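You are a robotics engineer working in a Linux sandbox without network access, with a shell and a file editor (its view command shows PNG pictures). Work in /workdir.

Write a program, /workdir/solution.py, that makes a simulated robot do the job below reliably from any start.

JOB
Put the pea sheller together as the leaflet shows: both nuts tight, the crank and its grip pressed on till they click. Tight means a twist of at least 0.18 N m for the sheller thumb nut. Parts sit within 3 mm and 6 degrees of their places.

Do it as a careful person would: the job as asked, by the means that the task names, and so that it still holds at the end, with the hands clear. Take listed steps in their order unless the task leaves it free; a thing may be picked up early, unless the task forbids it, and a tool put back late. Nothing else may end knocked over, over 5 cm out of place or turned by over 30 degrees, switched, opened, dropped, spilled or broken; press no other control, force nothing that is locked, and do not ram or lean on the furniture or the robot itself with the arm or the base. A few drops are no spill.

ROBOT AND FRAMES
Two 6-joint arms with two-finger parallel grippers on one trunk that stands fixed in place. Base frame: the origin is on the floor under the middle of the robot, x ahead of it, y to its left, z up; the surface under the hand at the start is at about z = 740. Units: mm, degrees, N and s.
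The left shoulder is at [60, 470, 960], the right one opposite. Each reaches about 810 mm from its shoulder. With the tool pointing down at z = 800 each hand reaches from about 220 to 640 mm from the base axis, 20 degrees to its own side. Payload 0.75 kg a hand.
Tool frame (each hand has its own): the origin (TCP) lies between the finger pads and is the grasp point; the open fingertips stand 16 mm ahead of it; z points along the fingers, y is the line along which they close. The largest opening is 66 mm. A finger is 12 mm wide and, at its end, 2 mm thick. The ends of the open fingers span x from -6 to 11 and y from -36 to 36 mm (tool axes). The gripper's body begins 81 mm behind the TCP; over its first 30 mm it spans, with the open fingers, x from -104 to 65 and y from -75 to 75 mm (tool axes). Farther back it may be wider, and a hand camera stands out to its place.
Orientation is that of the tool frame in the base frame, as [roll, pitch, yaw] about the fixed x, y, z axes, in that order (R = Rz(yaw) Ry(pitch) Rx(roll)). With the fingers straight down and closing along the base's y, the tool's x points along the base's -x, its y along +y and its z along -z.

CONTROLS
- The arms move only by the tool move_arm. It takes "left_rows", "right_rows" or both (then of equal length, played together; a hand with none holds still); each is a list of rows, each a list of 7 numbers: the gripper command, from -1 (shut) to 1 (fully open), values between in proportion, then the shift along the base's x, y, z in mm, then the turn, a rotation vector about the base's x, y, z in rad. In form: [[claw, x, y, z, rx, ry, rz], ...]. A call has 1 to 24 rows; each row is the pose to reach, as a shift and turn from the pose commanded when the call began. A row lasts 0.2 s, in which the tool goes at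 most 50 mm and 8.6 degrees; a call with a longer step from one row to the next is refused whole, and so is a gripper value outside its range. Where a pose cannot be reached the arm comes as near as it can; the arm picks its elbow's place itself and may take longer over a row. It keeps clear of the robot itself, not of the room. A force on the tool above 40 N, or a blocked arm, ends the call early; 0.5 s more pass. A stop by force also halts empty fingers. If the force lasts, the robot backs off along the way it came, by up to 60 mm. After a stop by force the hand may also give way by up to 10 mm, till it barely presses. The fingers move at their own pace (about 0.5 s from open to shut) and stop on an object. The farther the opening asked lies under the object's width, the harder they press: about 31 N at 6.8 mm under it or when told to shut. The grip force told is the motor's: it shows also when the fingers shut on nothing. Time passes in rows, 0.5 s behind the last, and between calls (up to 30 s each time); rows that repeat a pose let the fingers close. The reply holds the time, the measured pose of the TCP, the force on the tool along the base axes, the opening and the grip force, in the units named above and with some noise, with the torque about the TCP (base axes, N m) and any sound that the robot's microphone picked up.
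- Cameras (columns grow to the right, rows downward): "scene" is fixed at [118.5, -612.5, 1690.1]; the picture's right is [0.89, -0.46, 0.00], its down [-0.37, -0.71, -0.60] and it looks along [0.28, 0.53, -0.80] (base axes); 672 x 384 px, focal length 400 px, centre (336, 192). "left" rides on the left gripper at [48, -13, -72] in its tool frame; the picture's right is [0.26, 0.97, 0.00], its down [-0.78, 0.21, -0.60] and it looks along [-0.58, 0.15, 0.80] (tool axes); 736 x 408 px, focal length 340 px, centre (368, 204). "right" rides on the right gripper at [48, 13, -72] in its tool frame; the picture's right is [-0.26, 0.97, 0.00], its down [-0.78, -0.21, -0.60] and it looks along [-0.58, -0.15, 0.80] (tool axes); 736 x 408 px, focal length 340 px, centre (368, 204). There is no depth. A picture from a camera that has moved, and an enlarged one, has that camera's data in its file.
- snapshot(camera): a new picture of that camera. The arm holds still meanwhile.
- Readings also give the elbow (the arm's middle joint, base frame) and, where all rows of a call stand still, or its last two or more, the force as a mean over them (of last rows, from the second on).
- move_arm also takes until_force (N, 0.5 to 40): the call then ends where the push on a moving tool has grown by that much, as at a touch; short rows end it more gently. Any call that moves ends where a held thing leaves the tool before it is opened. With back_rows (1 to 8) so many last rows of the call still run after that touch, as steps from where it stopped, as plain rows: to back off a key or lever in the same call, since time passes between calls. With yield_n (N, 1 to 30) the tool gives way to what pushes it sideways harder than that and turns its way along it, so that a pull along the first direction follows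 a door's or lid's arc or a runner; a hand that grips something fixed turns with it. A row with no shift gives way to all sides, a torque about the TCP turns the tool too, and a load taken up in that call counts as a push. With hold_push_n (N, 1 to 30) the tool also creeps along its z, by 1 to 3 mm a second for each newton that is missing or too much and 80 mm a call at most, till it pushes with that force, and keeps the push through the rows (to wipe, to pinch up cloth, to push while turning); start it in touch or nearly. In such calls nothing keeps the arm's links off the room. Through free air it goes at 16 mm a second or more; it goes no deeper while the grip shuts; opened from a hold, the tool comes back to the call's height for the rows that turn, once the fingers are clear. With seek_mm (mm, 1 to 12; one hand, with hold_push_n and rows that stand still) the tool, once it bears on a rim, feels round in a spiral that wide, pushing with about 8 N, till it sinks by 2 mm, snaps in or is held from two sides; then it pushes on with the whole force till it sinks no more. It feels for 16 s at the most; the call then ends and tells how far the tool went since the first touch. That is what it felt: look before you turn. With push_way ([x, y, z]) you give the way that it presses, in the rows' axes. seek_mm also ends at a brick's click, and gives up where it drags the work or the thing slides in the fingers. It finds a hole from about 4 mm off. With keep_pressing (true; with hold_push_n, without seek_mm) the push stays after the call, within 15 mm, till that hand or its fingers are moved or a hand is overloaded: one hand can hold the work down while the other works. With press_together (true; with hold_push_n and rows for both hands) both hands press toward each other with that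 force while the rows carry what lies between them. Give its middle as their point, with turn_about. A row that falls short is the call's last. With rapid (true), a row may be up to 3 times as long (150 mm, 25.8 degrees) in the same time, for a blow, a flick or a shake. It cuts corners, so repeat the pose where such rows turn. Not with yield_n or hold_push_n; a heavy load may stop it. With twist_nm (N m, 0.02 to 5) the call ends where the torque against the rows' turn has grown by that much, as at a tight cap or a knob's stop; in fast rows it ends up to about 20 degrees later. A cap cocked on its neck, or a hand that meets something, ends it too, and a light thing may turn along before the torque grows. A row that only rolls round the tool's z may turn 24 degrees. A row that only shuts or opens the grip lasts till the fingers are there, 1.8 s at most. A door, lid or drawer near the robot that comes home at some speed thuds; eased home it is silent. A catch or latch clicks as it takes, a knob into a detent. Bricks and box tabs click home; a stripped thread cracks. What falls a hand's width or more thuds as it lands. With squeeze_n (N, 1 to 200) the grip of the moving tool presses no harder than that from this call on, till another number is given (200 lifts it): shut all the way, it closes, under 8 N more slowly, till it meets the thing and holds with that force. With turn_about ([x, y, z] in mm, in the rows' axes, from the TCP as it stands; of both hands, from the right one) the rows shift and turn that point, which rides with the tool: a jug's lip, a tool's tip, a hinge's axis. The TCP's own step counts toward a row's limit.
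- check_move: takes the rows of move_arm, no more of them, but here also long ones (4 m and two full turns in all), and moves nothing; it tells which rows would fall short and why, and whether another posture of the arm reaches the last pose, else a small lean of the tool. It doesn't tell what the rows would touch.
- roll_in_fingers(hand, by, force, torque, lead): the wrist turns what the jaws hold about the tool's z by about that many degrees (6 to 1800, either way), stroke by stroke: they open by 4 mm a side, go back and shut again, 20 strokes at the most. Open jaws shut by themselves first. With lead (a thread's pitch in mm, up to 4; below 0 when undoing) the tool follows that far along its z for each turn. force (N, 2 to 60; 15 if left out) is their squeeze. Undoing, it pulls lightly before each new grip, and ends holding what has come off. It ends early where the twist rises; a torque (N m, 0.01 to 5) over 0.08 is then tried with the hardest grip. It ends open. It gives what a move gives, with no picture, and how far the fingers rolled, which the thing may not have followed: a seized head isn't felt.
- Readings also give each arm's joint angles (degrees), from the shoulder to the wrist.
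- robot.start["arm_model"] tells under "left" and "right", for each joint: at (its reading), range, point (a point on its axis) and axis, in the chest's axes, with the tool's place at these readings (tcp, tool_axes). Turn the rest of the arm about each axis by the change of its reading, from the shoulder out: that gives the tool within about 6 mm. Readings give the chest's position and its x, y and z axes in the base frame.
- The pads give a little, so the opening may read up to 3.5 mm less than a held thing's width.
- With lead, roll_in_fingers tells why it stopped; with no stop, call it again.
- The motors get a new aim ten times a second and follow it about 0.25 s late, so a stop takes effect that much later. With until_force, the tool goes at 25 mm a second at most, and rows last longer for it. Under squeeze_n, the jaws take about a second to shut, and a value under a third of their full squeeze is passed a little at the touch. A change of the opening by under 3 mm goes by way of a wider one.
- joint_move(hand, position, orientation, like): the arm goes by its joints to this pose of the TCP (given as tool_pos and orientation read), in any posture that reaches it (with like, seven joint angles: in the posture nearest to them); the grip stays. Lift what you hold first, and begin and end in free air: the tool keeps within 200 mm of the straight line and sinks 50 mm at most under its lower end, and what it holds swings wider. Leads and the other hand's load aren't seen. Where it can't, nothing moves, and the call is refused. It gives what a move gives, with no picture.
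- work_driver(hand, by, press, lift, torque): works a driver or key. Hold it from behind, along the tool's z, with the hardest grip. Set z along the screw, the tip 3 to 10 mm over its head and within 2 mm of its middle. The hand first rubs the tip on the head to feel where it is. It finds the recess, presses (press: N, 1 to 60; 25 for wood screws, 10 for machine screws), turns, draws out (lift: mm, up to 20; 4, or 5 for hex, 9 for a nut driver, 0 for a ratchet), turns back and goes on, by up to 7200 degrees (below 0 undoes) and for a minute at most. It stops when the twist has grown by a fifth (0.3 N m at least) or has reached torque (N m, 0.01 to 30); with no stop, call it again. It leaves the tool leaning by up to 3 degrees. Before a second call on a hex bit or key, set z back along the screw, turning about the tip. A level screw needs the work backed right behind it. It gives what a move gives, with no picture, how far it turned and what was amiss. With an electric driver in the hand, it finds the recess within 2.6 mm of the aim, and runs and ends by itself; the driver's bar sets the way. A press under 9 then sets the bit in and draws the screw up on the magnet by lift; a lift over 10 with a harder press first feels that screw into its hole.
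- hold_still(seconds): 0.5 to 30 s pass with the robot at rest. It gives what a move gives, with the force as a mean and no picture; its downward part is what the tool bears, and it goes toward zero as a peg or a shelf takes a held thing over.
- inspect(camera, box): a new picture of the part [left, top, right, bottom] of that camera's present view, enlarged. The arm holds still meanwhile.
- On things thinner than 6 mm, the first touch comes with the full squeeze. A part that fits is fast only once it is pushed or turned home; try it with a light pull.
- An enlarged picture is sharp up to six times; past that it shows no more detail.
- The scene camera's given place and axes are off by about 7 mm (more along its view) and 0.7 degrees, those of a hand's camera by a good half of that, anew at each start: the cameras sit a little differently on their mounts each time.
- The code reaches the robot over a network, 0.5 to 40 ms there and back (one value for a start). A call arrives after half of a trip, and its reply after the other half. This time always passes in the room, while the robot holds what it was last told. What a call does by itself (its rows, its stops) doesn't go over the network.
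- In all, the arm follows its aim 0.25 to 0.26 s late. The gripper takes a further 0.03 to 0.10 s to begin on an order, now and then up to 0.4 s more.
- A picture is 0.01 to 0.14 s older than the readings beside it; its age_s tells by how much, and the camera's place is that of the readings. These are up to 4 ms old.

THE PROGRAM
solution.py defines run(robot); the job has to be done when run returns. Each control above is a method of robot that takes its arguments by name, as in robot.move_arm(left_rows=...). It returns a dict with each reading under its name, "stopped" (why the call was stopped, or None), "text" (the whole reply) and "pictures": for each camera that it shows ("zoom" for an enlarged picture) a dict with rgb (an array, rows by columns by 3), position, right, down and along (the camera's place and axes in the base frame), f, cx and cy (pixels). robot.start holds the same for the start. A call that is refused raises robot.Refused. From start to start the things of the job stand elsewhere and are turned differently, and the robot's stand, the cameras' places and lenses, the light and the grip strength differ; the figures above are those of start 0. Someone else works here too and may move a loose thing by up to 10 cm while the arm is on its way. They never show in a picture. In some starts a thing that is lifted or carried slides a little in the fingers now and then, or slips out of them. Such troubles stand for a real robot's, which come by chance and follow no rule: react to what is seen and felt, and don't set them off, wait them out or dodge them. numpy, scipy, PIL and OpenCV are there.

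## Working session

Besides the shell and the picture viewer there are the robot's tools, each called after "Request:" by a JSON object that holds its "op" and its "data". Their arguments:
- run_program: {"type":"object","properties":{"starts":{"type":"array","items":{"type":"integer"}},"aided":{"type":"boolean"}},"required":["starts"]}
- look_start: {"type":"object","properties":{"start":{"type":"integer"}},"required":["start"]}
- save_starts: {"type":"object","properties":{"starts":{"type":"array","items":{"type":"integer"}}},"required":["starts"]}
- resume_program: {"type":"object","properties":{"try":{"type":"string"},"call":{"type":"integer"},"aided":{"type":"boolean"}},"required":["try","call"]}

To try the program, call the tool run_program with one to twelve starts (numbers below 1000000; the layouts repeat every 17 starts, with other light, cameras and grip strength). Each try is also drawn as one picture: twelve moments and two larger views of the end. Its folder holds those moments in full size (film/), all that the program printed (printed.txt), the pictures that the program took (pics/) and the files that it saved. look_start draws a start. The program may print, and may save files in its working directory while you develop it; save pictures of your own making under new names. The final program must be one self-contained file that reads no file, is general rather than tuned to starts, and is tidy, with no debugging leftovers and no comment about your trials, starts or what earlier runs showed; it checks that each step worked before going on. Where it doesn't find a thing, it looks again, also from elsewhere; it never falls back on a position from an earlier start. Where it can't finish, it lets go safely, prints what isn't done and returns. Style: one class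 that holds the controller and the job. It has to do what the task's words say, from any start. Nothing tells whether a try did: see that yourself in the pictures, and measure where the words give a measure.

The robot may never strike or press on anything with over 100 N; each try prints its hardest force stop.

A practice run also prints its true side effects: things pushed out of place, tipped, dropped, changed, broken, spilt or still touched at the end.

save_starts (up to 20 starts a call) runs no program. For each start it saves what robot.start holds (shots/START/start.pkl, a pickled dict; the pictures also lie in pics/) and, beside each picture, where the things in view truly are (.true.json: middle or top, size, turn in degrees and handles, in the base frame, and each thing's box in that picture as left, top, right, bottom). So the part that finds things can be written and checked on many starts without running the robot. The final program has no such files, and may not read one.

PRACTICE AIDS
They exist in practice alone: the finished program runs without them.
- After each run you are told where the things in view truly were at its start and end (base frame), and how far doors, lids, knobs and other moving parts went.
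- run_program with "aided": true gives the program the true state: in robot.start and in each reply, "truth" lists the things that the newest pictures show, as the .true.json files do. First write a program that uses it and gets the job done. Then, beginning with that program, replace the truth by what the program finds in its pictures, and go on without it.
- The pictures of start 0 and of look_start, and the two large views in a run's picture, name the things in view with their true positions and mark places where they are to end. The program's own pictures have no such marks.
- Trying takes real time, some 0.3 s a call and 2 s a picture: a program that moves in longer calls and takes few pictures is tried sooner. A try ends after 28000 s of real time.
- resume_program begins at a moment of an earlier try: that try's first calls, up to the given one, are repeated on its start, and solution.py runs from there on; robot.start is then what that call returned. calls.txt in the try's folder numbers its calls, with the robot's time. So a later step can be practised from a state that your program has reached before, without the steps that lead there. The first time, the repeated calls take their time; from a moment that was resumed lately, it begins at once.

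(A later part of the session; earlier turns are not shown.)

View /workdir/v/a.png

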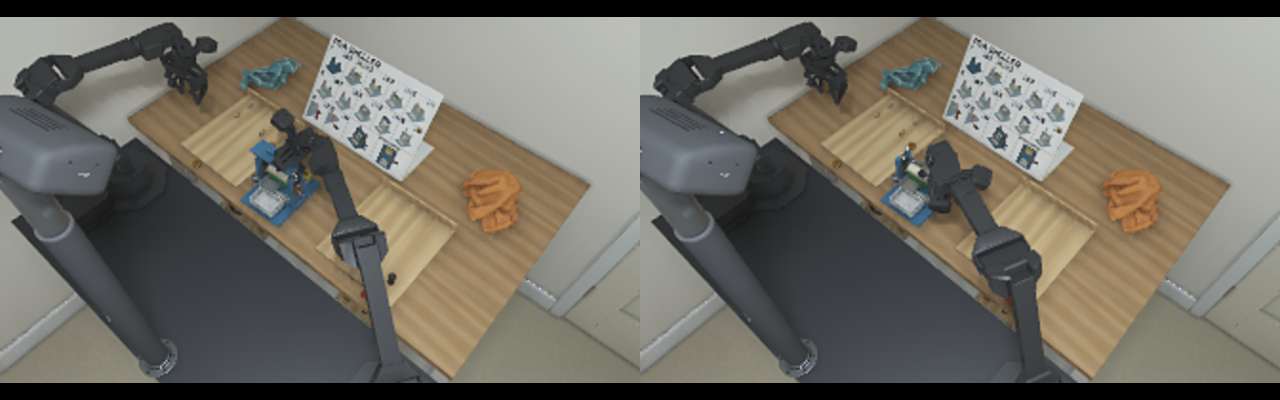

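```bash
cd /workdir && ls && wc -l src/*.py && cat build.py && ls runs | tail -30
```

```text
bak
build.py
dev
pics
runs
shots
solution.py
src
start0
tab.py
v
   245 src/a_geom.py
   269 src/b_shapes.py
   265 src/c_view.py
   171 src/d_kin.py
   224 src/e_arm.py
   151 src/f_plan.py
   318 src/g_find.py
   140 src/h_grasp.py
   297 src/i_handle.py
   321 src/j_job.py
  2401 total
import sys,glob
parts=[open(f).read().strip('\n')+'\n' for f in sorted(glob.glob('/workdir/src/*.py'))]
src=parts[0]+''.join(('\n\n' if p[0]=='#' else '\n')+p for p in parts[1:])
if sys.argv[1:]:
    for a in ('        arm.hold = inv(tool) @ best.pose\n','            crank.place, grip.place = change @ crank.place, change @ grip.place\n'):
        assert src.count(a)==1; src=src.replace(a,a+'        return best\n')
for f in sys.argv[1:]: src+='\n\n'+open(f).read()
open('/workdir/solution.py','w').write(src); compile(src,'s','exec'); print(src.count('\n'),'lines')
030_start51
030_start52
030_start53
030_start63
031_start54
031_start55
031_start56
031_start57
031_start58
031_start59
031_start60
031_start61
031_start64
031_start65
031_start66
031_start68
032_start55
033_start55
034_start62
034_start67
034_start69
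034_start70
034_start72
034_start76
034_start77
034_start78
034_start80
034_start81
034_start82
034_start83
```

```bash
cd /workdir && cat src/i_handle.py
```

```text
    # ------------------------------------------------------------ taking a part and putting it down

    def views_of(self, arm, thing, tool, azimuths):
        """Takes the camera to one view of a part after another; for the first it is turned as in that tool pose, if it can be."""
        rotation, distance = (tool @ arm.mount)[:3, :3], 110 + 1.8 * thing.shape.radius
        for more in (0, 40, 80):
            eye = thing.centre - rotation @ unit((0, -0.23, 1)) * (distance + more)
            joints = arm.inverse(pose(eye, rotation) @ inv(arm.mount))
            if (arm.slack(joints) > 1 and self.clearance(arm, joints)[0] > 12
                    and (thing.seat is not None or self.obscured(thing, eye) < 0.2)):
                self.travel(arm, joints)
                yield
                break
        else:
            if self.lookout(arm, thing.centre, distance + 70, thing=thing):
                yield
        for azimuth in azimuths:
            if self.lookout(arm, thing.centre, distance + 50, 35, azimuth * arm.side, thing):
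                yield

    def lose(self, thing, point):
        """Forgets where a part lies, but notes where to look for it first."""
        self.things.remove(thing)
        self.haunts.append(np.r_[point[:2], self.table])

    def prepare(self, thing, **wishes):
        """Plans a part's next move, and plans it again on a close look with the hand that is to take it."""
        plan = self.plan(thing, **wishes)
        for _ in range(3):
            arm, before = plan.arm, thing.centre
            self.park(self.other(arm))
            self.fingers(arm, OPENING)
            if not any(self.examine(thing, self.close_up(arm, thing)) for _ in self.views_of(arm, thing, plan.tool, [-60])):
                self.lose(thing, before)
                raise Setback("the %s isn't where it was" % thing.kind.name)
            plan = self.plan(thing, **wishes)
            if plan.arm is arm and np.linalg.norm(thing.centre - before) < 15:
                return plan
        self.park(self.other(plan.arm))
        return plan

    def reach_in(self, arm, tool):
        """Takes the open fingers the last way to a tool pose; tells whether they got there."""
        self.straight(arm, tool @ pose((0, 0, -22)), 0.3)
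        self.settle(arm, tool @ pose((0, 0, -22)), way=tool[:3, 2], across=1.2, along=3, degrees=2)
        self.straight(arm, tool, 0.15, free=False)
        return (np.linalg.norm((arm.tool - tool)[:3, 3]) < 7.5
                and self.settle(arm, tool, across=1.5, along=1.2, degrees=2.5, tries=5))

    def back_off(self, arm):
        """Draws the hand back along the fingers, as far as the arm allows."""
        path = arm.trace(self.between(arm.tool, arm.tool @ pose((0, 0, -STANDOFF)), 4), arm.joints)
        if len(path):
            self.follow(arm, path, 0.25, free=False)

    def pick(self, thing, plan):
        arm, tool, width = plan.arm, plan.tool, plan.grasp.width
        joints = arm.inverse(tool)
        gap = next((gap for gap in (7, 5.5) if self.clearance(arm, joints, width + 2 * gap, [thing], True)[0] > 3), 4)
        self.fingers(arm, width + 2 * gap)
        self.travel(arm, arm.inverse(tool @ pose((0, 0, -STANDOFF))))
        hold = inv(tool) @ thing.pose
        view = self.close_up(arm, thing)
        fit = view.fit(thing.shape, thing.pose, thing.covariance + spread(0.5, 0.8), self.screens(thing))
        if fit.length > 40 and fit.score < 0.3:
            raise Setback("the %s has moved" % thing.kind.name)
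        if fit.score > 0.45:
            ray = thing.centre - view.eye
            thing.pose = shifted(fit.pose, 0.5 * ray * (thing.centre - apply(fit.pose, thing.shape.centre))[2] / ray[2])
        tool = thing.pose @ inv(hold)
        if not self.reach_in(arm, tool):
            self.back_off(arm)
            raise Setback("the fingers met something on the way to the " + thing.kind.name)
        across = max((hold @ thing.kind.twins @ plan.grasp.tool)[:, :3, 1], key=lambda axis: axis[1])
        squared = PAD @ pose(rotation=swing(across, Y)) @ inv(PAD) @ hold
        arm.hold = inv(nudge(np.eye(4), offset(tool, arm.tool) * (0, 1, 0, 1, 0, 1))) @ squared
        self.fingers(arm, 0)
        if abs(arm.width + 0.8 - width) > min(3.5, 0.6 * width):
            self.fingers(arm, width + 2 * gap)
            self.back_off(arm)
            raise Setback("the fingers didn't close on the %s as they should" % thing.kind.name)
        arm.load, arm.pinched = thing, arm.width
        self.straight(arm, shifted(tool, 30 * Z), 0.25, free=False)

    def gauge(self, arm):
        """Measures how the part sits in the fingers, in which it may have slid or turned."""
        thing = arm.load
        self.check_load(arm)
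        thing.pose = arm.tool @ arm.hold
        view, others = self.close_up(arm, thing), self.bodies()
        tool = view.fingers[0][1]
        about, firm = adjoint(inv(arm.hold) @ PAD), 0.25 if thing.kind.vague else 1
        snug, slid = (about @ spread(firm * np.array(degrees), mm) @ about.T
                      for degrees, mm in (((1.2, 3, 1.5), (1.2, 0.4, 1.2)), ((1.5, 8, 2), (3, 0.4, 3))))
        best = first = view.fit(thing.shape, tool @ arm.hold, snug, others, rounds=12)
        slips, to_beat = list(itertools.product((0, -4, 4), (0, -4, 4, 8))), first.support
        for enough, shifts, turns, search in ((0.75, slips, (0, -12, 12), (2.5, 9)),
                                              (0.65, slips[:1], range(-60, 61, 5), (6, 15)),
                                              (0.45, slips, (-25, 25, -40, 40, -55, 55), (2.5, 9))):
            if best.score >= (0.38 if thing.kind.vague else enough):
                break
            for (x, z), degrees in itertools.product(shifts, turns):
                guess = tool @ PAD @ pose((x, 0, z), turn(Y, firm * degrees)) @ inv(PAD) @ arm.hold
                fit = view.fit(thing.shape, guess, slid, others, None, *search)
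                support = fit.support - 0.4 * np.degrees(np.linalg.norm(offset(first.pose, fit.pose)[:3]))
                if fit.score > first.score + 0.1 and support > to_beat:
                    best, to_beat = fit, support
        if best.score < 0.3 or best.length < 40:
            raise Setback("the %s isn't seen in the fingers as it should be" % thing.kind.name)
        arm.hold = inv(tool) @ best.pose

    def check_load(self, arm):
        """Notices by the opening that the part has slipped out."""
        if arm.width < max(0.4 * arm.pinched, arm.pinched - 12):
            thing, arm.load = arm.load, None
            self.lose(thing, arm.tool[:3, 3])
            raise Setback("the %s has left the fingers" % thing.kind.name)

    def easiest(self, arm, place, twins, exit, gap):
        """Of those twins, the one in which the load is best set down at a place."""
        costs = self.rate(arm, arm.load, place @ twins @ inv(arm.hold), arm.width, exit, gap, 1.5)
        if not np.isfinite(costs).any():
            raise Setback("as it is held, the %s can't be set down there" % arm.load.kind.name)
        return twins[costs.argmin()]

    def bring(self, arm, place, exit, gap):
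        """Carries the load to where it is lined up with a place; gives the twin that it is to take there."""
        self.gauge(arm)
        twin = self.easiest(arm, place, arm.load.kind.twins, exit, gap)
        self.travel(arm, arm.inverse(shifted(place @ twin @ inv(arm.hold), exit)), 0.8)
        self.check_load(arm)
        return twin

    def push(self, arm, tool, way, most):
        """Moves to a tool pose and, where the hand falls short, aims up to most mm beyond; gives what is lacking."""
        self.straight(arm, tool, 0.12, free=False)
        beyond = 0.0
        while (short := (tool - arm.tool)[:3, 3] @ way) > 1 and beyond < most:
            beyond = min(beyond + max(short, 2), most)
            self.follow(arm, arm.inverse(shifted(tool, beyond * way)), 0.12, free=False)
        return short

    def release(self, arm, gap):
        thing = arm.load
        self.check_load(arm)
        self.relax(arm)
        thing.pose, thing.covariance, thing.view = arm.tool @ arm.hold, spread(3, 2), None
        arm.load = None
        self.fingers(arm, arm.width + 1 + 2 * gap)
        self.back_off(arm)

    def put_down(self, arm, place):
        twin = self.bring(arm, place, 30 * Z, 4)
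        self.gauge(arm)
        tool = place @ twin @ inv(arm.hold)
        self.straight(arm, shifted(tool, 8 * Z), 0.3)
        self.settle(arm, shifted(tool, 8 * Z), across=2.5, along=2, degrees=2, tries=3)
        if self.push(arm, shifted(tool, -1.0 * Z), -Z, 2) > 8.5:
            self.straight(arm, shifted(tool, 30 * Z), 0.25, free=False)
            raise Setback("something lies where the %s was to go" % arm.load.kind.name)
        self.release(arm, 4)

    def set_aside(self, arm):
        """Puts the load down wherever that is easiest; if it can't be measured in the hand, by feel."""
        thing = arm.load
        for up in thing.kind.ups:
            try:
                self.gauge(arm)
                places = self.spots(thing, up)
                costs = self.strain(arm, places[:, None] @ thing.kind.twins @ inv(arm.hold))[0].min(1)
                costs += np.linalg.norm(places[:, :3, 3] - arm.tool[:3, 3], axis=1) / 150
                for place in places[np.argsort(costs)[:12]]:
                    if np.isfinite(self.rate(arm, thing, place @ thing.kind.twins @ inv(arm.hold), arm.width, 30 * Z, 4)).any():
                        return self.put_down(arm, place)
            except Setback:
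                if arm.load is None:
                    return
        cells = self.cells()
        cells = cells[(cells[:, 0] > self.top[0, 0] + 60) & (np.abs(cells[:, 1] - self.frame[1, 3]) < 450)]
        tools = np.array([pose(cell + Z * (thing.shape.radius + 50), np.diag([-1., 1, -1])) for cell in cells])
        space = self.room(cells[:, None] + 15 * Z, np.zeros(1), self.bodies() + [self.furniture[arm.name + " rim"]], 100)
        tool = tools[np.argmin(self.strain(arm, tools)[0] - space / 5)]
        self.travel(arm, arm.inverse(tool))
        for height in np.arange(tool[2, 3], self.ground(tool[:3, 3]) + 15, -6):
            if self.push(arm, shifted(tool, (height - tool[2, 3]) * Z), -Z, 2) > 3.5:
                break
        self.release(arm, 8)
        self.lose(thing, tool[:3, 3])

    # ------------------------------------------------------------ setting a part in its seat

    def feed(self, arm, tool, way, stages):
        """Moves the load to so many mm before a tool pose, stage by stage, circling lightly wherever it bears."""
        around = swing(Z, way)
        for left in stages:
            goal = shifted(tool, -way * left)
            short = self.push(arm, goal, way, 2)
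            last = left == stages[-1] and arm.load.kind not in ROLLERS
            radii, enough = ((2,), 5.5) if last and len(stages) > 1 else ((2, 3, 4), 4.4 if last else 2.8)
            for radius in radii:
                if short > 2.8:
                    circle = [shifted(goal, way + around @ turn(Z, a) @ X * radius) for a in range(0, 361, 30)]
                    self.follow(arm, arm.inverse(np.array(circle + [goal])), 0.15, free=False)
                    short = (goal - arm.tool)[:3, 3] @ way
            self.check_load(arm)
            if short > enough:
                return False
        return True

    def line_up(self, arm, tool, spot, way):
        self.straight(arm, tool, 0.25)
        self.settle(arm, tool, spot, way, degrees=np.clip(35 / arm.load.shape.radius, 0.5, 1.2))

    def hook_in(self, arm, place):
        """Lowers a roller's collars between the forks, whose mouth it meets at that place; tells whether they are in.

        One end goes first and presses its fork outward, which makes room for the other."""
        along, across, held = self.frame[:3, 0], self.frame[:3, 1], arm.hold
        ways = [np.array([pose(place[:3, 3] + end * shift * along + height * Z, turn(across, end * tilt) @ place[:3, :3])
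                          for tilt, shift, height in ((7, -3, 12), (7, -3, 0), (7, 3.5, 0), (0, 3.5, -8))]) @ inv(held)
                for end in (1, -1)]
        above, *tools = min(ways, key=lambda tools: np.minimum(self.rate(arm, arm.load, tools, arm.width, 0 * Z, 0, 4), 99).sum())
        self.line_up(arm, above, held[:3, 3], -Z)
        if not self.feed(arm, tools[0], -Z, [0]):
            return False
        path = [tool for start, end in itertools.pairwise(tools) for tool in self.between(start, end, 2)]
        self.follow(arm, arm.inverse(np.array(path)), 0.12, free=False)
        self.gauge(arm)
        return angle(held[:3, 2], arm.hold[:3, 2]) < 4.2

    def withdraw(self, arm, seat):
        """Draws the load straight back, if it is at its seat; if it sticks, it is left there."""
        thing, way = arm.load, self.frame[:3, :3] @ seat.way
        left = apply(self.frame @ seat.place, thing.shape.centre) - apply(arm.tool @ arm.hold, thing.shape.centre)
        if np.linalg.norm(left) < seat.lift - 4:
            self.relax(arm)
            for tool in self.between(arm.tool, shifted(arm.tool, -way * (seat.lift - left @ way)), 12):
                if self.push(arm, tool, -way, 3) > 7:
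                    self.release(arm, 2.5)
                    raise Setback("the %s is stuck" % thing.kind.name)

    def insert(self, arm, seat):
        """Lines the load up with its seat, as one camera sees both, and feeds it in; gives the tool pose that seats it."""
        stages = [left for left in seat.mouth - np.array([6, 13, 30, 50, 68]) if left > seat.proud + 3] + [seat.proud - 0.5]
        twin, held = self.bring(arm, self.frame @ seat.place, self.exit(seat), 2.5), arm.hold
        for _ in range(4):
            seen = self.check_frame(arm)
            if seat.kind is GRIP:
                self.sight_crank(arm, seen)
            self.gauge(arm)
            place, way = seen @ seat.place @ twin, seen[:3, :3] @ seat.way
            if np.degrees(np.linalg.norm(offset(held, arm.hold)[:3])) > 5:
                self.easiest(arm, seen @ seat.place, twin[None], self.exit(seat), 2.5)
            tool = place @ inv(arm.hold)
            if seat.kind not in ROLLERS:
                self.line_up(arm, shifted(tool, -way * (seat.mouth + 5)), (arm.hold @ inv(twin))[:3, 3], way)
            started = seat.kind not in ROLLERS or self.hook_in(arm, shifted(place, -way * seat.mouth))
            if started and self.feed(arm, tool, way, stages):
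                return tool
            self.withdraw(arm, seat)
        self.mishaps.append((arm, tool))
        raise Setback("the %s won't go into its seat" % seat.kind.name)

    def misfit(self, arm, seat):
        """Fits a part at its seat in a new picture; gives the fit and how far off it is, as a twist in the seat's axes."""
        thing = seat.thing
        seen = self.check_frame(arm)
        if seat.kind in (CRANK, GRIP):
            self.sight_crank(arm, seen)
        way = np.r_[0, 0, 0, seat.way @ seat.place[:3, :3]]
        place = nudge(seen @ seat.place, -seat.height * way)
        view, others = self.close_up(arm, thing), self.bodies([thing])
        best = first = view.fit(thing.shape, place, spread(2, 1) + 9 * np.outer(way, way), others, reach=3, rounds=12)
        for high in np.arange(4, seat.mouth + 5, 4) if first.score < 0.6 else ():
            fit = view.fit(thing.shape, nudge(place, -high * way), spread(5, 2), others, reach=3, rounds=12)
            if fit.score > first.score + 0.15 and fit.support > best.support:
                best = fit
        return best, offset(place, best.pose)

    def verify(self, seat):
        """Looks, if need be from several sides, whether a part sits in its seat; if not, it counts as loose again."""
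        thing = seat.thing
        thing.pose = self.frame @ seat.place
        arm, fits = self.nearest(thing.pose), [Fit(thing.pose)]
        for _ in self.views_of(arm, thing, arm.tool, (-100, 20, 170)):
            fit, error = self.misfit(arm, seat)
            turned, moved = np.linalg.norm(error[:3]), np.linalg.norm(error[3:])
            if fit.score > 0.42 and moved < 4.5 and np.degrees(turned) < 6 and moved + turned * thing.shape.radius < 6.5:
                return
            fits.append(fit)
        best = max(fits, key=lambda fit: fit.score)
        thing.seat, seat.thing = None, None
        thing.pose, thing.covariance, thing.view = best.pose, spread(3, 2), None
        if best.score < 0.42:
            self.lose(thing, thing.centre)
        raise Setback("the %s doesn't sit in its seat" % seat.kind.name)
```

```bash
cd /workdir && cat src/j_job.py
```

```text
    # ------------------------------------------------------------ bringing the frame within reach

    def grounded(self, place):
        """Whether the frame or its crank would touch a board there."""
        outline = apply(place, [(x, y, 5) for x, y in [*itertools.product((-85, 85), (-105, 105)), (150, 0)]])
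        return self.room(outline[None], np.zeros(5), [self.furniture[arm.name + " board"] for arm in self.arms])[0] < 2

    def berth(self):
        """Where the frame should stand: both studs under a hand that points straight down, the crank's side free."""
        middle = np.mean([self.furniture[arm.name + " board"][1][1, 3] for arm in self.arms])
        facing = 90 * np.sign(heading(self.frame[:3, 0]))
        nuts = np.mean([thing.centre for thing in self.things if thing.kind is NUT] or [self.arms[0].shoulder], axis=0)
        nearer = min(self.arms, key=lambda arm: np.linalg.norm(arm.shoulder - nuts))

        def cost(place):
            studs = apply(place, [(x, 20, 0) for x in (-62, 62)])
            excess = {arm: np.maximum(np.linalg.norm((studs - arm.shoulder)[:, :2], axis=1) - 535, 0) for arm in self.arms}
            return (np.sum(np.min(list(excess.values()), axis=0) ** 2) / 10 + min(excess[nearer].max(), 60)
                    + abs(place[1, 3]) / 10 + 3 * max(abs(wrapped(heading(place[:3, 0]) - facing)) - 12, 0)
                    + 500 * self.grounded(place) + 30 * (place is not self.frame))

        x = max(self.top[0, 0] + 85, 345)
        return min([self.frame] + [pose((x, middle + y, self.table), turn(Z, facing)) for y in range(-75, 76, 5)], key=cost)

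    def towing(self, arm, frames, pins):
        """Ways for an arm to keep hold of one of those guide pins while the frame takes those poses: cost and tool poses."""
        turns = frames[:, :3, :3] @ frames[0, :3, :3].T
        tools = []
        for pin, follows, yaw, tilt in itertools.product(pins, (0, 1), range(0, 360, 20), range(-45, 46, 15)):
            rotations = (turns if follows else np.eye(3)[None]) @ turn(Z, yaw) @ turn(Y, 180 + tilt)
            tools.append(np.tile(np.eye(4), (len(frames), 1, 1)))
            tools[-1][:, :3, :3], tools[-1][:, :3, 3] = rotations, frames[:, :3] @ np.r_[pin, 1] - rotations @ PAD[:3, 3]
        tools = np.array(tools)
        costs, joints = self.strain(arm, tools)
        costs = np.where(np.abs(np.diff(joints, axis=1)).max((1, 2)) < 15, costs.max(1), np.inf)
        for k in (len(frames) - 1, len(frames) // 2, 0):
            self.frame, live = frames[k], np.isfinite(costs)
            costs[live] = np.maximum(costs[live], self.rate(arm, None, tools[live, k], 10, 0 * Z, 3))
        return [(costs[k], tools[k]) for k in np.argsort(costs)[:100] if np.isfinite(costs[k])]

    def trailing(self, pin, shift):
        """The poses that the frame takes as it trails behind one pin; its friction acts about 70 mm from its middle."""
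        frames, count = [self.frame], 2 + int(np.linalg.norm(shift) / 6)
        for _ in range(count):
            lever = frames[-1][:3, :3] @ pin * (1, 1, 0)
            rotation = rot(np.cross(lever, shift / count) / (70 ** 2 + lever @ lever)) @ frames[-1][:3, :3]
            frames.append(pose(apply(frames[-1], pin) + shift / count - rotation @ pin, rotation))
        return np.array(frames)

    def tow_plan(self, goal):
        """The frame's poses and the tool poses that slide it toward the goal, with both hands if both reach it."""
        frames = np.array([self.frame, *self.between(self.frame, goal, 6)])
        left, right = self.arms
        while len(frames) > 2:
            leftward = PINS[:, 0] * frames[-1, 1, 0]
            pairs = itertools.product(*(self.towing(arm, frames, PINS[leftward * arm.side > 0]) for arm in self.arms))
            for (_, ours), (_, theirs) in sorted(pairs, key=lambda pair: pair[0][0] + pair[1][0]):
                some = [0, len(frames) // 2, -1]
                balls = self.arm_balls(left, left.inverse(ours[some]), 16)
                if self.apart(*balls, right, right.inverse(theirs[some]), 16).min() > 35:
                    return frames, {left: ours, right: theirs}
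            frames = frames[:len(frames) // 2 + 1]
        ways = []
        for arm, pin, share in itertools.product(self.arms, PINS, (0.5, 0.8)):
            frames = self.trailing(pin, share * (apply(goal, pin) - apply(self.frame, pin)))
            remaining = np.linalg.norm(apply(frames[-1], PINS) - apply(goal, PINS), axis=1).mean()
            ways += [(cost + remaining / 8 + 20 * self.grounded(frames[-1]), frames, {arm: tools})
                     for cost, tools in self.towing(arm, frames, [pin])[:1]]
        if not ways:
            raise Setback("no hand reaches the frame")
        return min(ways, key=lambda way: way[0])[1:]

    def tow(self, frames, paths):
        """Slides the frame over the table by its guide pins."""
        for arm in self.arms:
            if arm not in paths:
                self.park(arm)
        for arm, tools in paths.items():
            self.fingers(arm, 16)
            self.travel(arm, arm.inverse(tools[0] @ pose((0, 0, -STANDOFF))))
            self.reach_in(arm, self.check_frame(arm) @ inv(frames[0]) @ tools[0])
        try:
            for arm in paths:
                self.fingers(arm, 0)
            if any(abs(arm.width - 5.2) > 2.5 for arm in paths):
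                raise Setback("a hand missed its pin")
            self.doubt_frame(*((3, 6) if len(paths) == 2 else (8, 10)))
            self.play({arm: arm.aims(arm.inverse(tools))[0] for arm, tools in paths.items()}, 0.15)
            lags = {arm: np.clip((tools[-1] - arm.tool)[:3, 3] * (1, 1, 0), -12, 12) for arm, tools in paths.items()}
            self.play({arm: arm.aims(arm.inverse(shifted(paths[arm][-1], lag))[None])[0] for arm, lag in lags.items()}, 0.1)
            meant, reached = ([(tool @ PAD)[:3, 3] for tool in tools]
                              for tools in zip(*((tools[-1], arm.tool) for arm, tools in paths.items())))
            rotation = turn(Z, heading(reached[-1] - reached[0]) - heading(meant[-1] - meant[0]))
            astray = pose((np.mean(reached, 0) - rotation @ np.mean(meant, 0)) * (1, 1, 0), rotation)
            self.frame = astray @ frames[-1] @ inv(frames[0]) @ self.frame
        finally:
            self.relax(*paths)
            for arm in paths:
                self.fingers(arm, 16)
            for arm in paths:
                self.back_off(arm)
        for arm in paths:
            self.check_frame(arm)

    def site_frame(self):
        """Clears the frame's way and draws it to where the hands can work on it from above."""
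        for _ in range(16):
            goal = self.berth()
            if np.linalg.norm(offset(self.frame, goal) * (100, 100, 100, 1, 1, 1)) < 12:
                return
            try:
                frames, paths = self.tow_plan(goal)
                lane = [(FRAME.shape, place) for place in [*frames[3::4], frames[-1], *self.between(frames[-1], goal, 25)]]
                in_way = [thing for thing in self.things if thing.seat is None
                          and self.room(thing.corners[None], np.zeros(len(thing.corners)), lane)[0] < 8]
                if in_way:
                    plan = self.prepare(in_way[0], keep_out=lane)
                    self.pick(in_way[0], plan)
                    self.put_down(plan.arm, plan.spot)
                else:
                    self.tow(frames, paths)
            except Setback as setback:
                self.recover(setback)
        raise Setback("the frame couldn't be drawn within reach")

    # ------------------------------------------------------------ tightening a nut

    def over_nut(self, arm, place, height, wrist=-STROKE / 2):
        """The tool pose that pinches a nut from straight above, at that height over its place and that wrist angle."""
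        tool = pose(apply(place, (0, 0, 22.5 + height)), np.diag([-1., 1, -1]))
        return tool @ spin(Z, wrist - arm.inverse(tool)[5]) @ pose((-1, 0, 0))

    def take_nut(self, arm, tool):
        self.straight(arm, tool, 0.2, free=False)
        self.settle(arm, tool, across=1.3, along=2.2, degrees=2.5, tries=4)
        self.relax(arm, lean=0.5)
        self.fingers(arm, 0)
        if abs(arm.width - 25.5) > 3:
            raise Setback("the fingers didn't close on the thumb nut as they should")

    def wind_back(self, arm, place, height):
        """Lets go of a nut and turns the hand back above it."""
        self.relax(arm)
        self.fingers(arm, NUT_OPENING)
        self.straight(arm, self.over_nut(arm, place, height + 13, arm.joints[5]), 0.25)
        self.roll(arm, -STROKE / 2 - arm.joints[5])

    def twist(self, arm):
        """The twist with which a hand that points down turns a nut on; the wrist's friction is part of it."""
        return self.reply[arm.name + "_moment"][2]

    def wring(self, arm):
        """Turns a nut on in small steps till it is very firm or the fingers slip round it; gives the twist it withstood."""
        start, twists = arm.tool, []
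        while len(twists) < 9 and max(twists, default=0) < 1.6 * TIGHT and np.linalg.norm((arm.tool - start)[:2, 3]) < 4.5:
            self.roll(arm, 7, 3.5)
            twists.append(self.twist(arm))
        return max(twists)

    def tighten(self, seat):
        """Screws a nut down, in long strokes till it resists and then in small steps till it is tight."""
        place = self.frame @ seat.place
        arm = min(self.arms, key=lambda arm: self.strain(arm, self.over_nut(arm, place, STANDOFF, 0)[None])[0][0])
        self.park(self.other(arm))
        self.fingers(arm, NUT_OPENING)
        self.travel(arm, arm.inverse(self.over_nut(arm, place, 40)))
        place, firm = self.check_frame(arm) @ seat.place, False
        self.straight(arm, self.over_nut(arm, place, seat.height + 15), 0.3)
        try:
            for _ in range(16):
                self.take_nut(arm, self.over_nut(arm, place, seat.height))
                before = arm.joints[5]
                if not firm:
                    firm = self.roll(arm, STROKE / 2 - before, 14, sink=1.0, twist_nm=SNUG) or self.twist(arm) > SNUG
                elif (twist := self.wring(arm)) > TIGHT:
                    seat.height = 0.0
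                    return
                else:
                    firm = twist > SNUG
                seat.height = max(seat.height - (arm.joints[5] - before) / 360, 0)
                self.wind_back(arm, place, seat.height)
            raise Setback("the thumb nut doesn't get tight")
        finally:
            self.relax(arm)
            self.fingers(arm, NUT_OPENING)
            self.back_off(arm)
            self.doubt_frame(1, 2)

    # ------------------------------------------------------------ pressing a part on

    def press_home(self, arm, seat, tool):
        """Pushes the load on toward a tool pose, a little harder each time, till it is heard to snap in.

        If nothing is heard, a light pull tells whether it is fast all the same."""
        way = self.frame[:3, :3] @ seat.way
        self.doubt_frame(1, 2)
        for beyond in range(0, 22, 3):
            if not self.snapped and (arm.tool - tool)[:3, 3] @ way < 9:
                self.follow(arm, arm.inverse(shifted(tool, beyond * way)), 0.12, free=False)
        if not self.snapped:
            self.relax(arm)
            pressed = arm.tool
            self.straight(arm, shifted(pressed, -12 * way), 0.12, free=False)
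            if (pressed - arm.tool)[:3, 3] @ way > 7:
                raise Setback("the %s didn't click" % seat.kind.name)

    def sight_crank(self, arm, seen):
        """The crank turns with its roller: moves its seat and that of its grip to where it is seen to hang."""
        (crank,), (grip,) = self.steps[-2:]
        crank.thing.pose = place = seen @ crank.place
        view = self.close_up(arm, crank.thing)
        others = self.bodies([crank.thing]) + ([] if arm.load is None else [(arm.load.shape, arm.tool @ arm.hold)])
        fits = [view.fit(CRANK.shape, place @ spin(Z, a), spread((0.3, 0.3, 6), (0.3, 0.3, 0.7)), others)
                for a in (0, -5, 5, -10, 10, -16, 16, -24, 24, -32, 32)]
        best = max(fits, key=lambda fit: fit.support)
        if best.score > 0.45 and best.length > 40:
            change = crank.place @ pose(rotation=rot(offset(place, best.pose)[2] * Z)) @ inv(crank.place)
            crank.place, grip.place = change @ crank.place, change @ grip.place

    # ------------------------------------------------------------ the job

    def mount(self, arm, seat):
        """Sets the load in its seat and lets go."""
        thing, self.snapped = arm.load, False
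        try:
            tool = self.insert(arm, seat)
            if seat.kind in (CRANK, GRIP):
                self.press_home(arm, seat, tool)
        except Setback:
            if arm.load is not None:
                self.withdraw(arm, seat)
            raise
        self.release(arm, 2.5)
        thing.seat, seat.thing, seat.height = seat, thing, seat.proud * (seat.kind is NUT)

    def loose(self, kind):
        return [thing for thing in self.things if thing.kind is kind and thing.seat is None]

    def fit_part(self, seat, moves):
        """Makes one move with a part for that seat: into the seat, or to a spot from which it can get there."""
        thing = min(self.loose(seat.kind), key=lambda thing: np.linalg.norm(thing.centre - (self.frame @ seat.place)[:3, 3]))
        if seat.kind is GRIP and moves:
            arm = self.nearest(self.frame)
            for _ in self.views_of(arm, self.steps[-2][0].thing, arm.tool, ()):
                self.sight_crank(arm, self.check_frame(arm))
        plan = self.prepare(thing, goal=self.seat_costs(thing, seat), patience=4 + 3 * moves)
        self.mishaps.append((plan.arm, plan.tool))
        self.pick(thing, plan)
        self.mishaps.pop()
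        if plan.spot is None:
            self.mount(plan.arm, seat)
        else:
            self.put_down(plan.arm, plan.spot)

    def recover(self, setback):
        """Frees the hands, makes sure of the frame, and looks for what got lost."""
        print("setback:", setback)
        for _ in range(3):
            try:
                for arm in self.arms:
                    if arm.load is not None:
                        self.set_aside(arm)
                arm = self.nearest(self.frame)
                self.park(self.other(arm))
                self.fingers(arm, OPENING)
                self.find_frame(arm)
                return self.search(rounds=1)
            except Setback as another:
                print("setback:", another)
                if all(arm.load is None for arm in self.arms):
                    return
        raise Setback("the hands can't be freed")

    def install(self, seat):
        """Gets a part into a seat, and makes sure that it sits there."""
        searches = 0
        for moves in range(14):
            try:
                if seat.thing is None and self.loose(seat.kind):
                    self.fit_part(seat, moves)
                elif seat.thing is None:
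                    if (searches := searches + 1) > 2:
                        break
                    self.search()
                if seat.thing is not None:
                    if seat.kind is NUT:
                        self.verify(seat)
                        self.tighten(seat)
                    self.verify(seat)
                    seat.done = True
                    return
            except Setback as setback:
                self.recover(setback)
        raise Setback("the %s couldn't be fitted" % seat.kind.name)

    def leave(self):
        """Puts down what the hands hold and takes them clear."""
        for action, arm in itertools.product((self.set_aside, self.park), self.arms):
            try:
                if action == self.park or arm.load is not None:
                    action(arm)
            except Setback as setback:
                print("setback:", setback)

    def work(self):
        try:
            self.survey()
            self.site_frame()
            for seat in itertools.chain(*self.steps):
                self.install(seat)
        except Setback as setback:
            print("stopped:", setback)
        finally:
            self.leave()
        undone = [seat.kind.name for seat in itertools.chain(*self.steps) if not seat.done]
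        print("not done: " + ", ".join(undone) if undone else "The pea sheller is put together.")


def run(robot):
    PeaSheller(robot).work()
```

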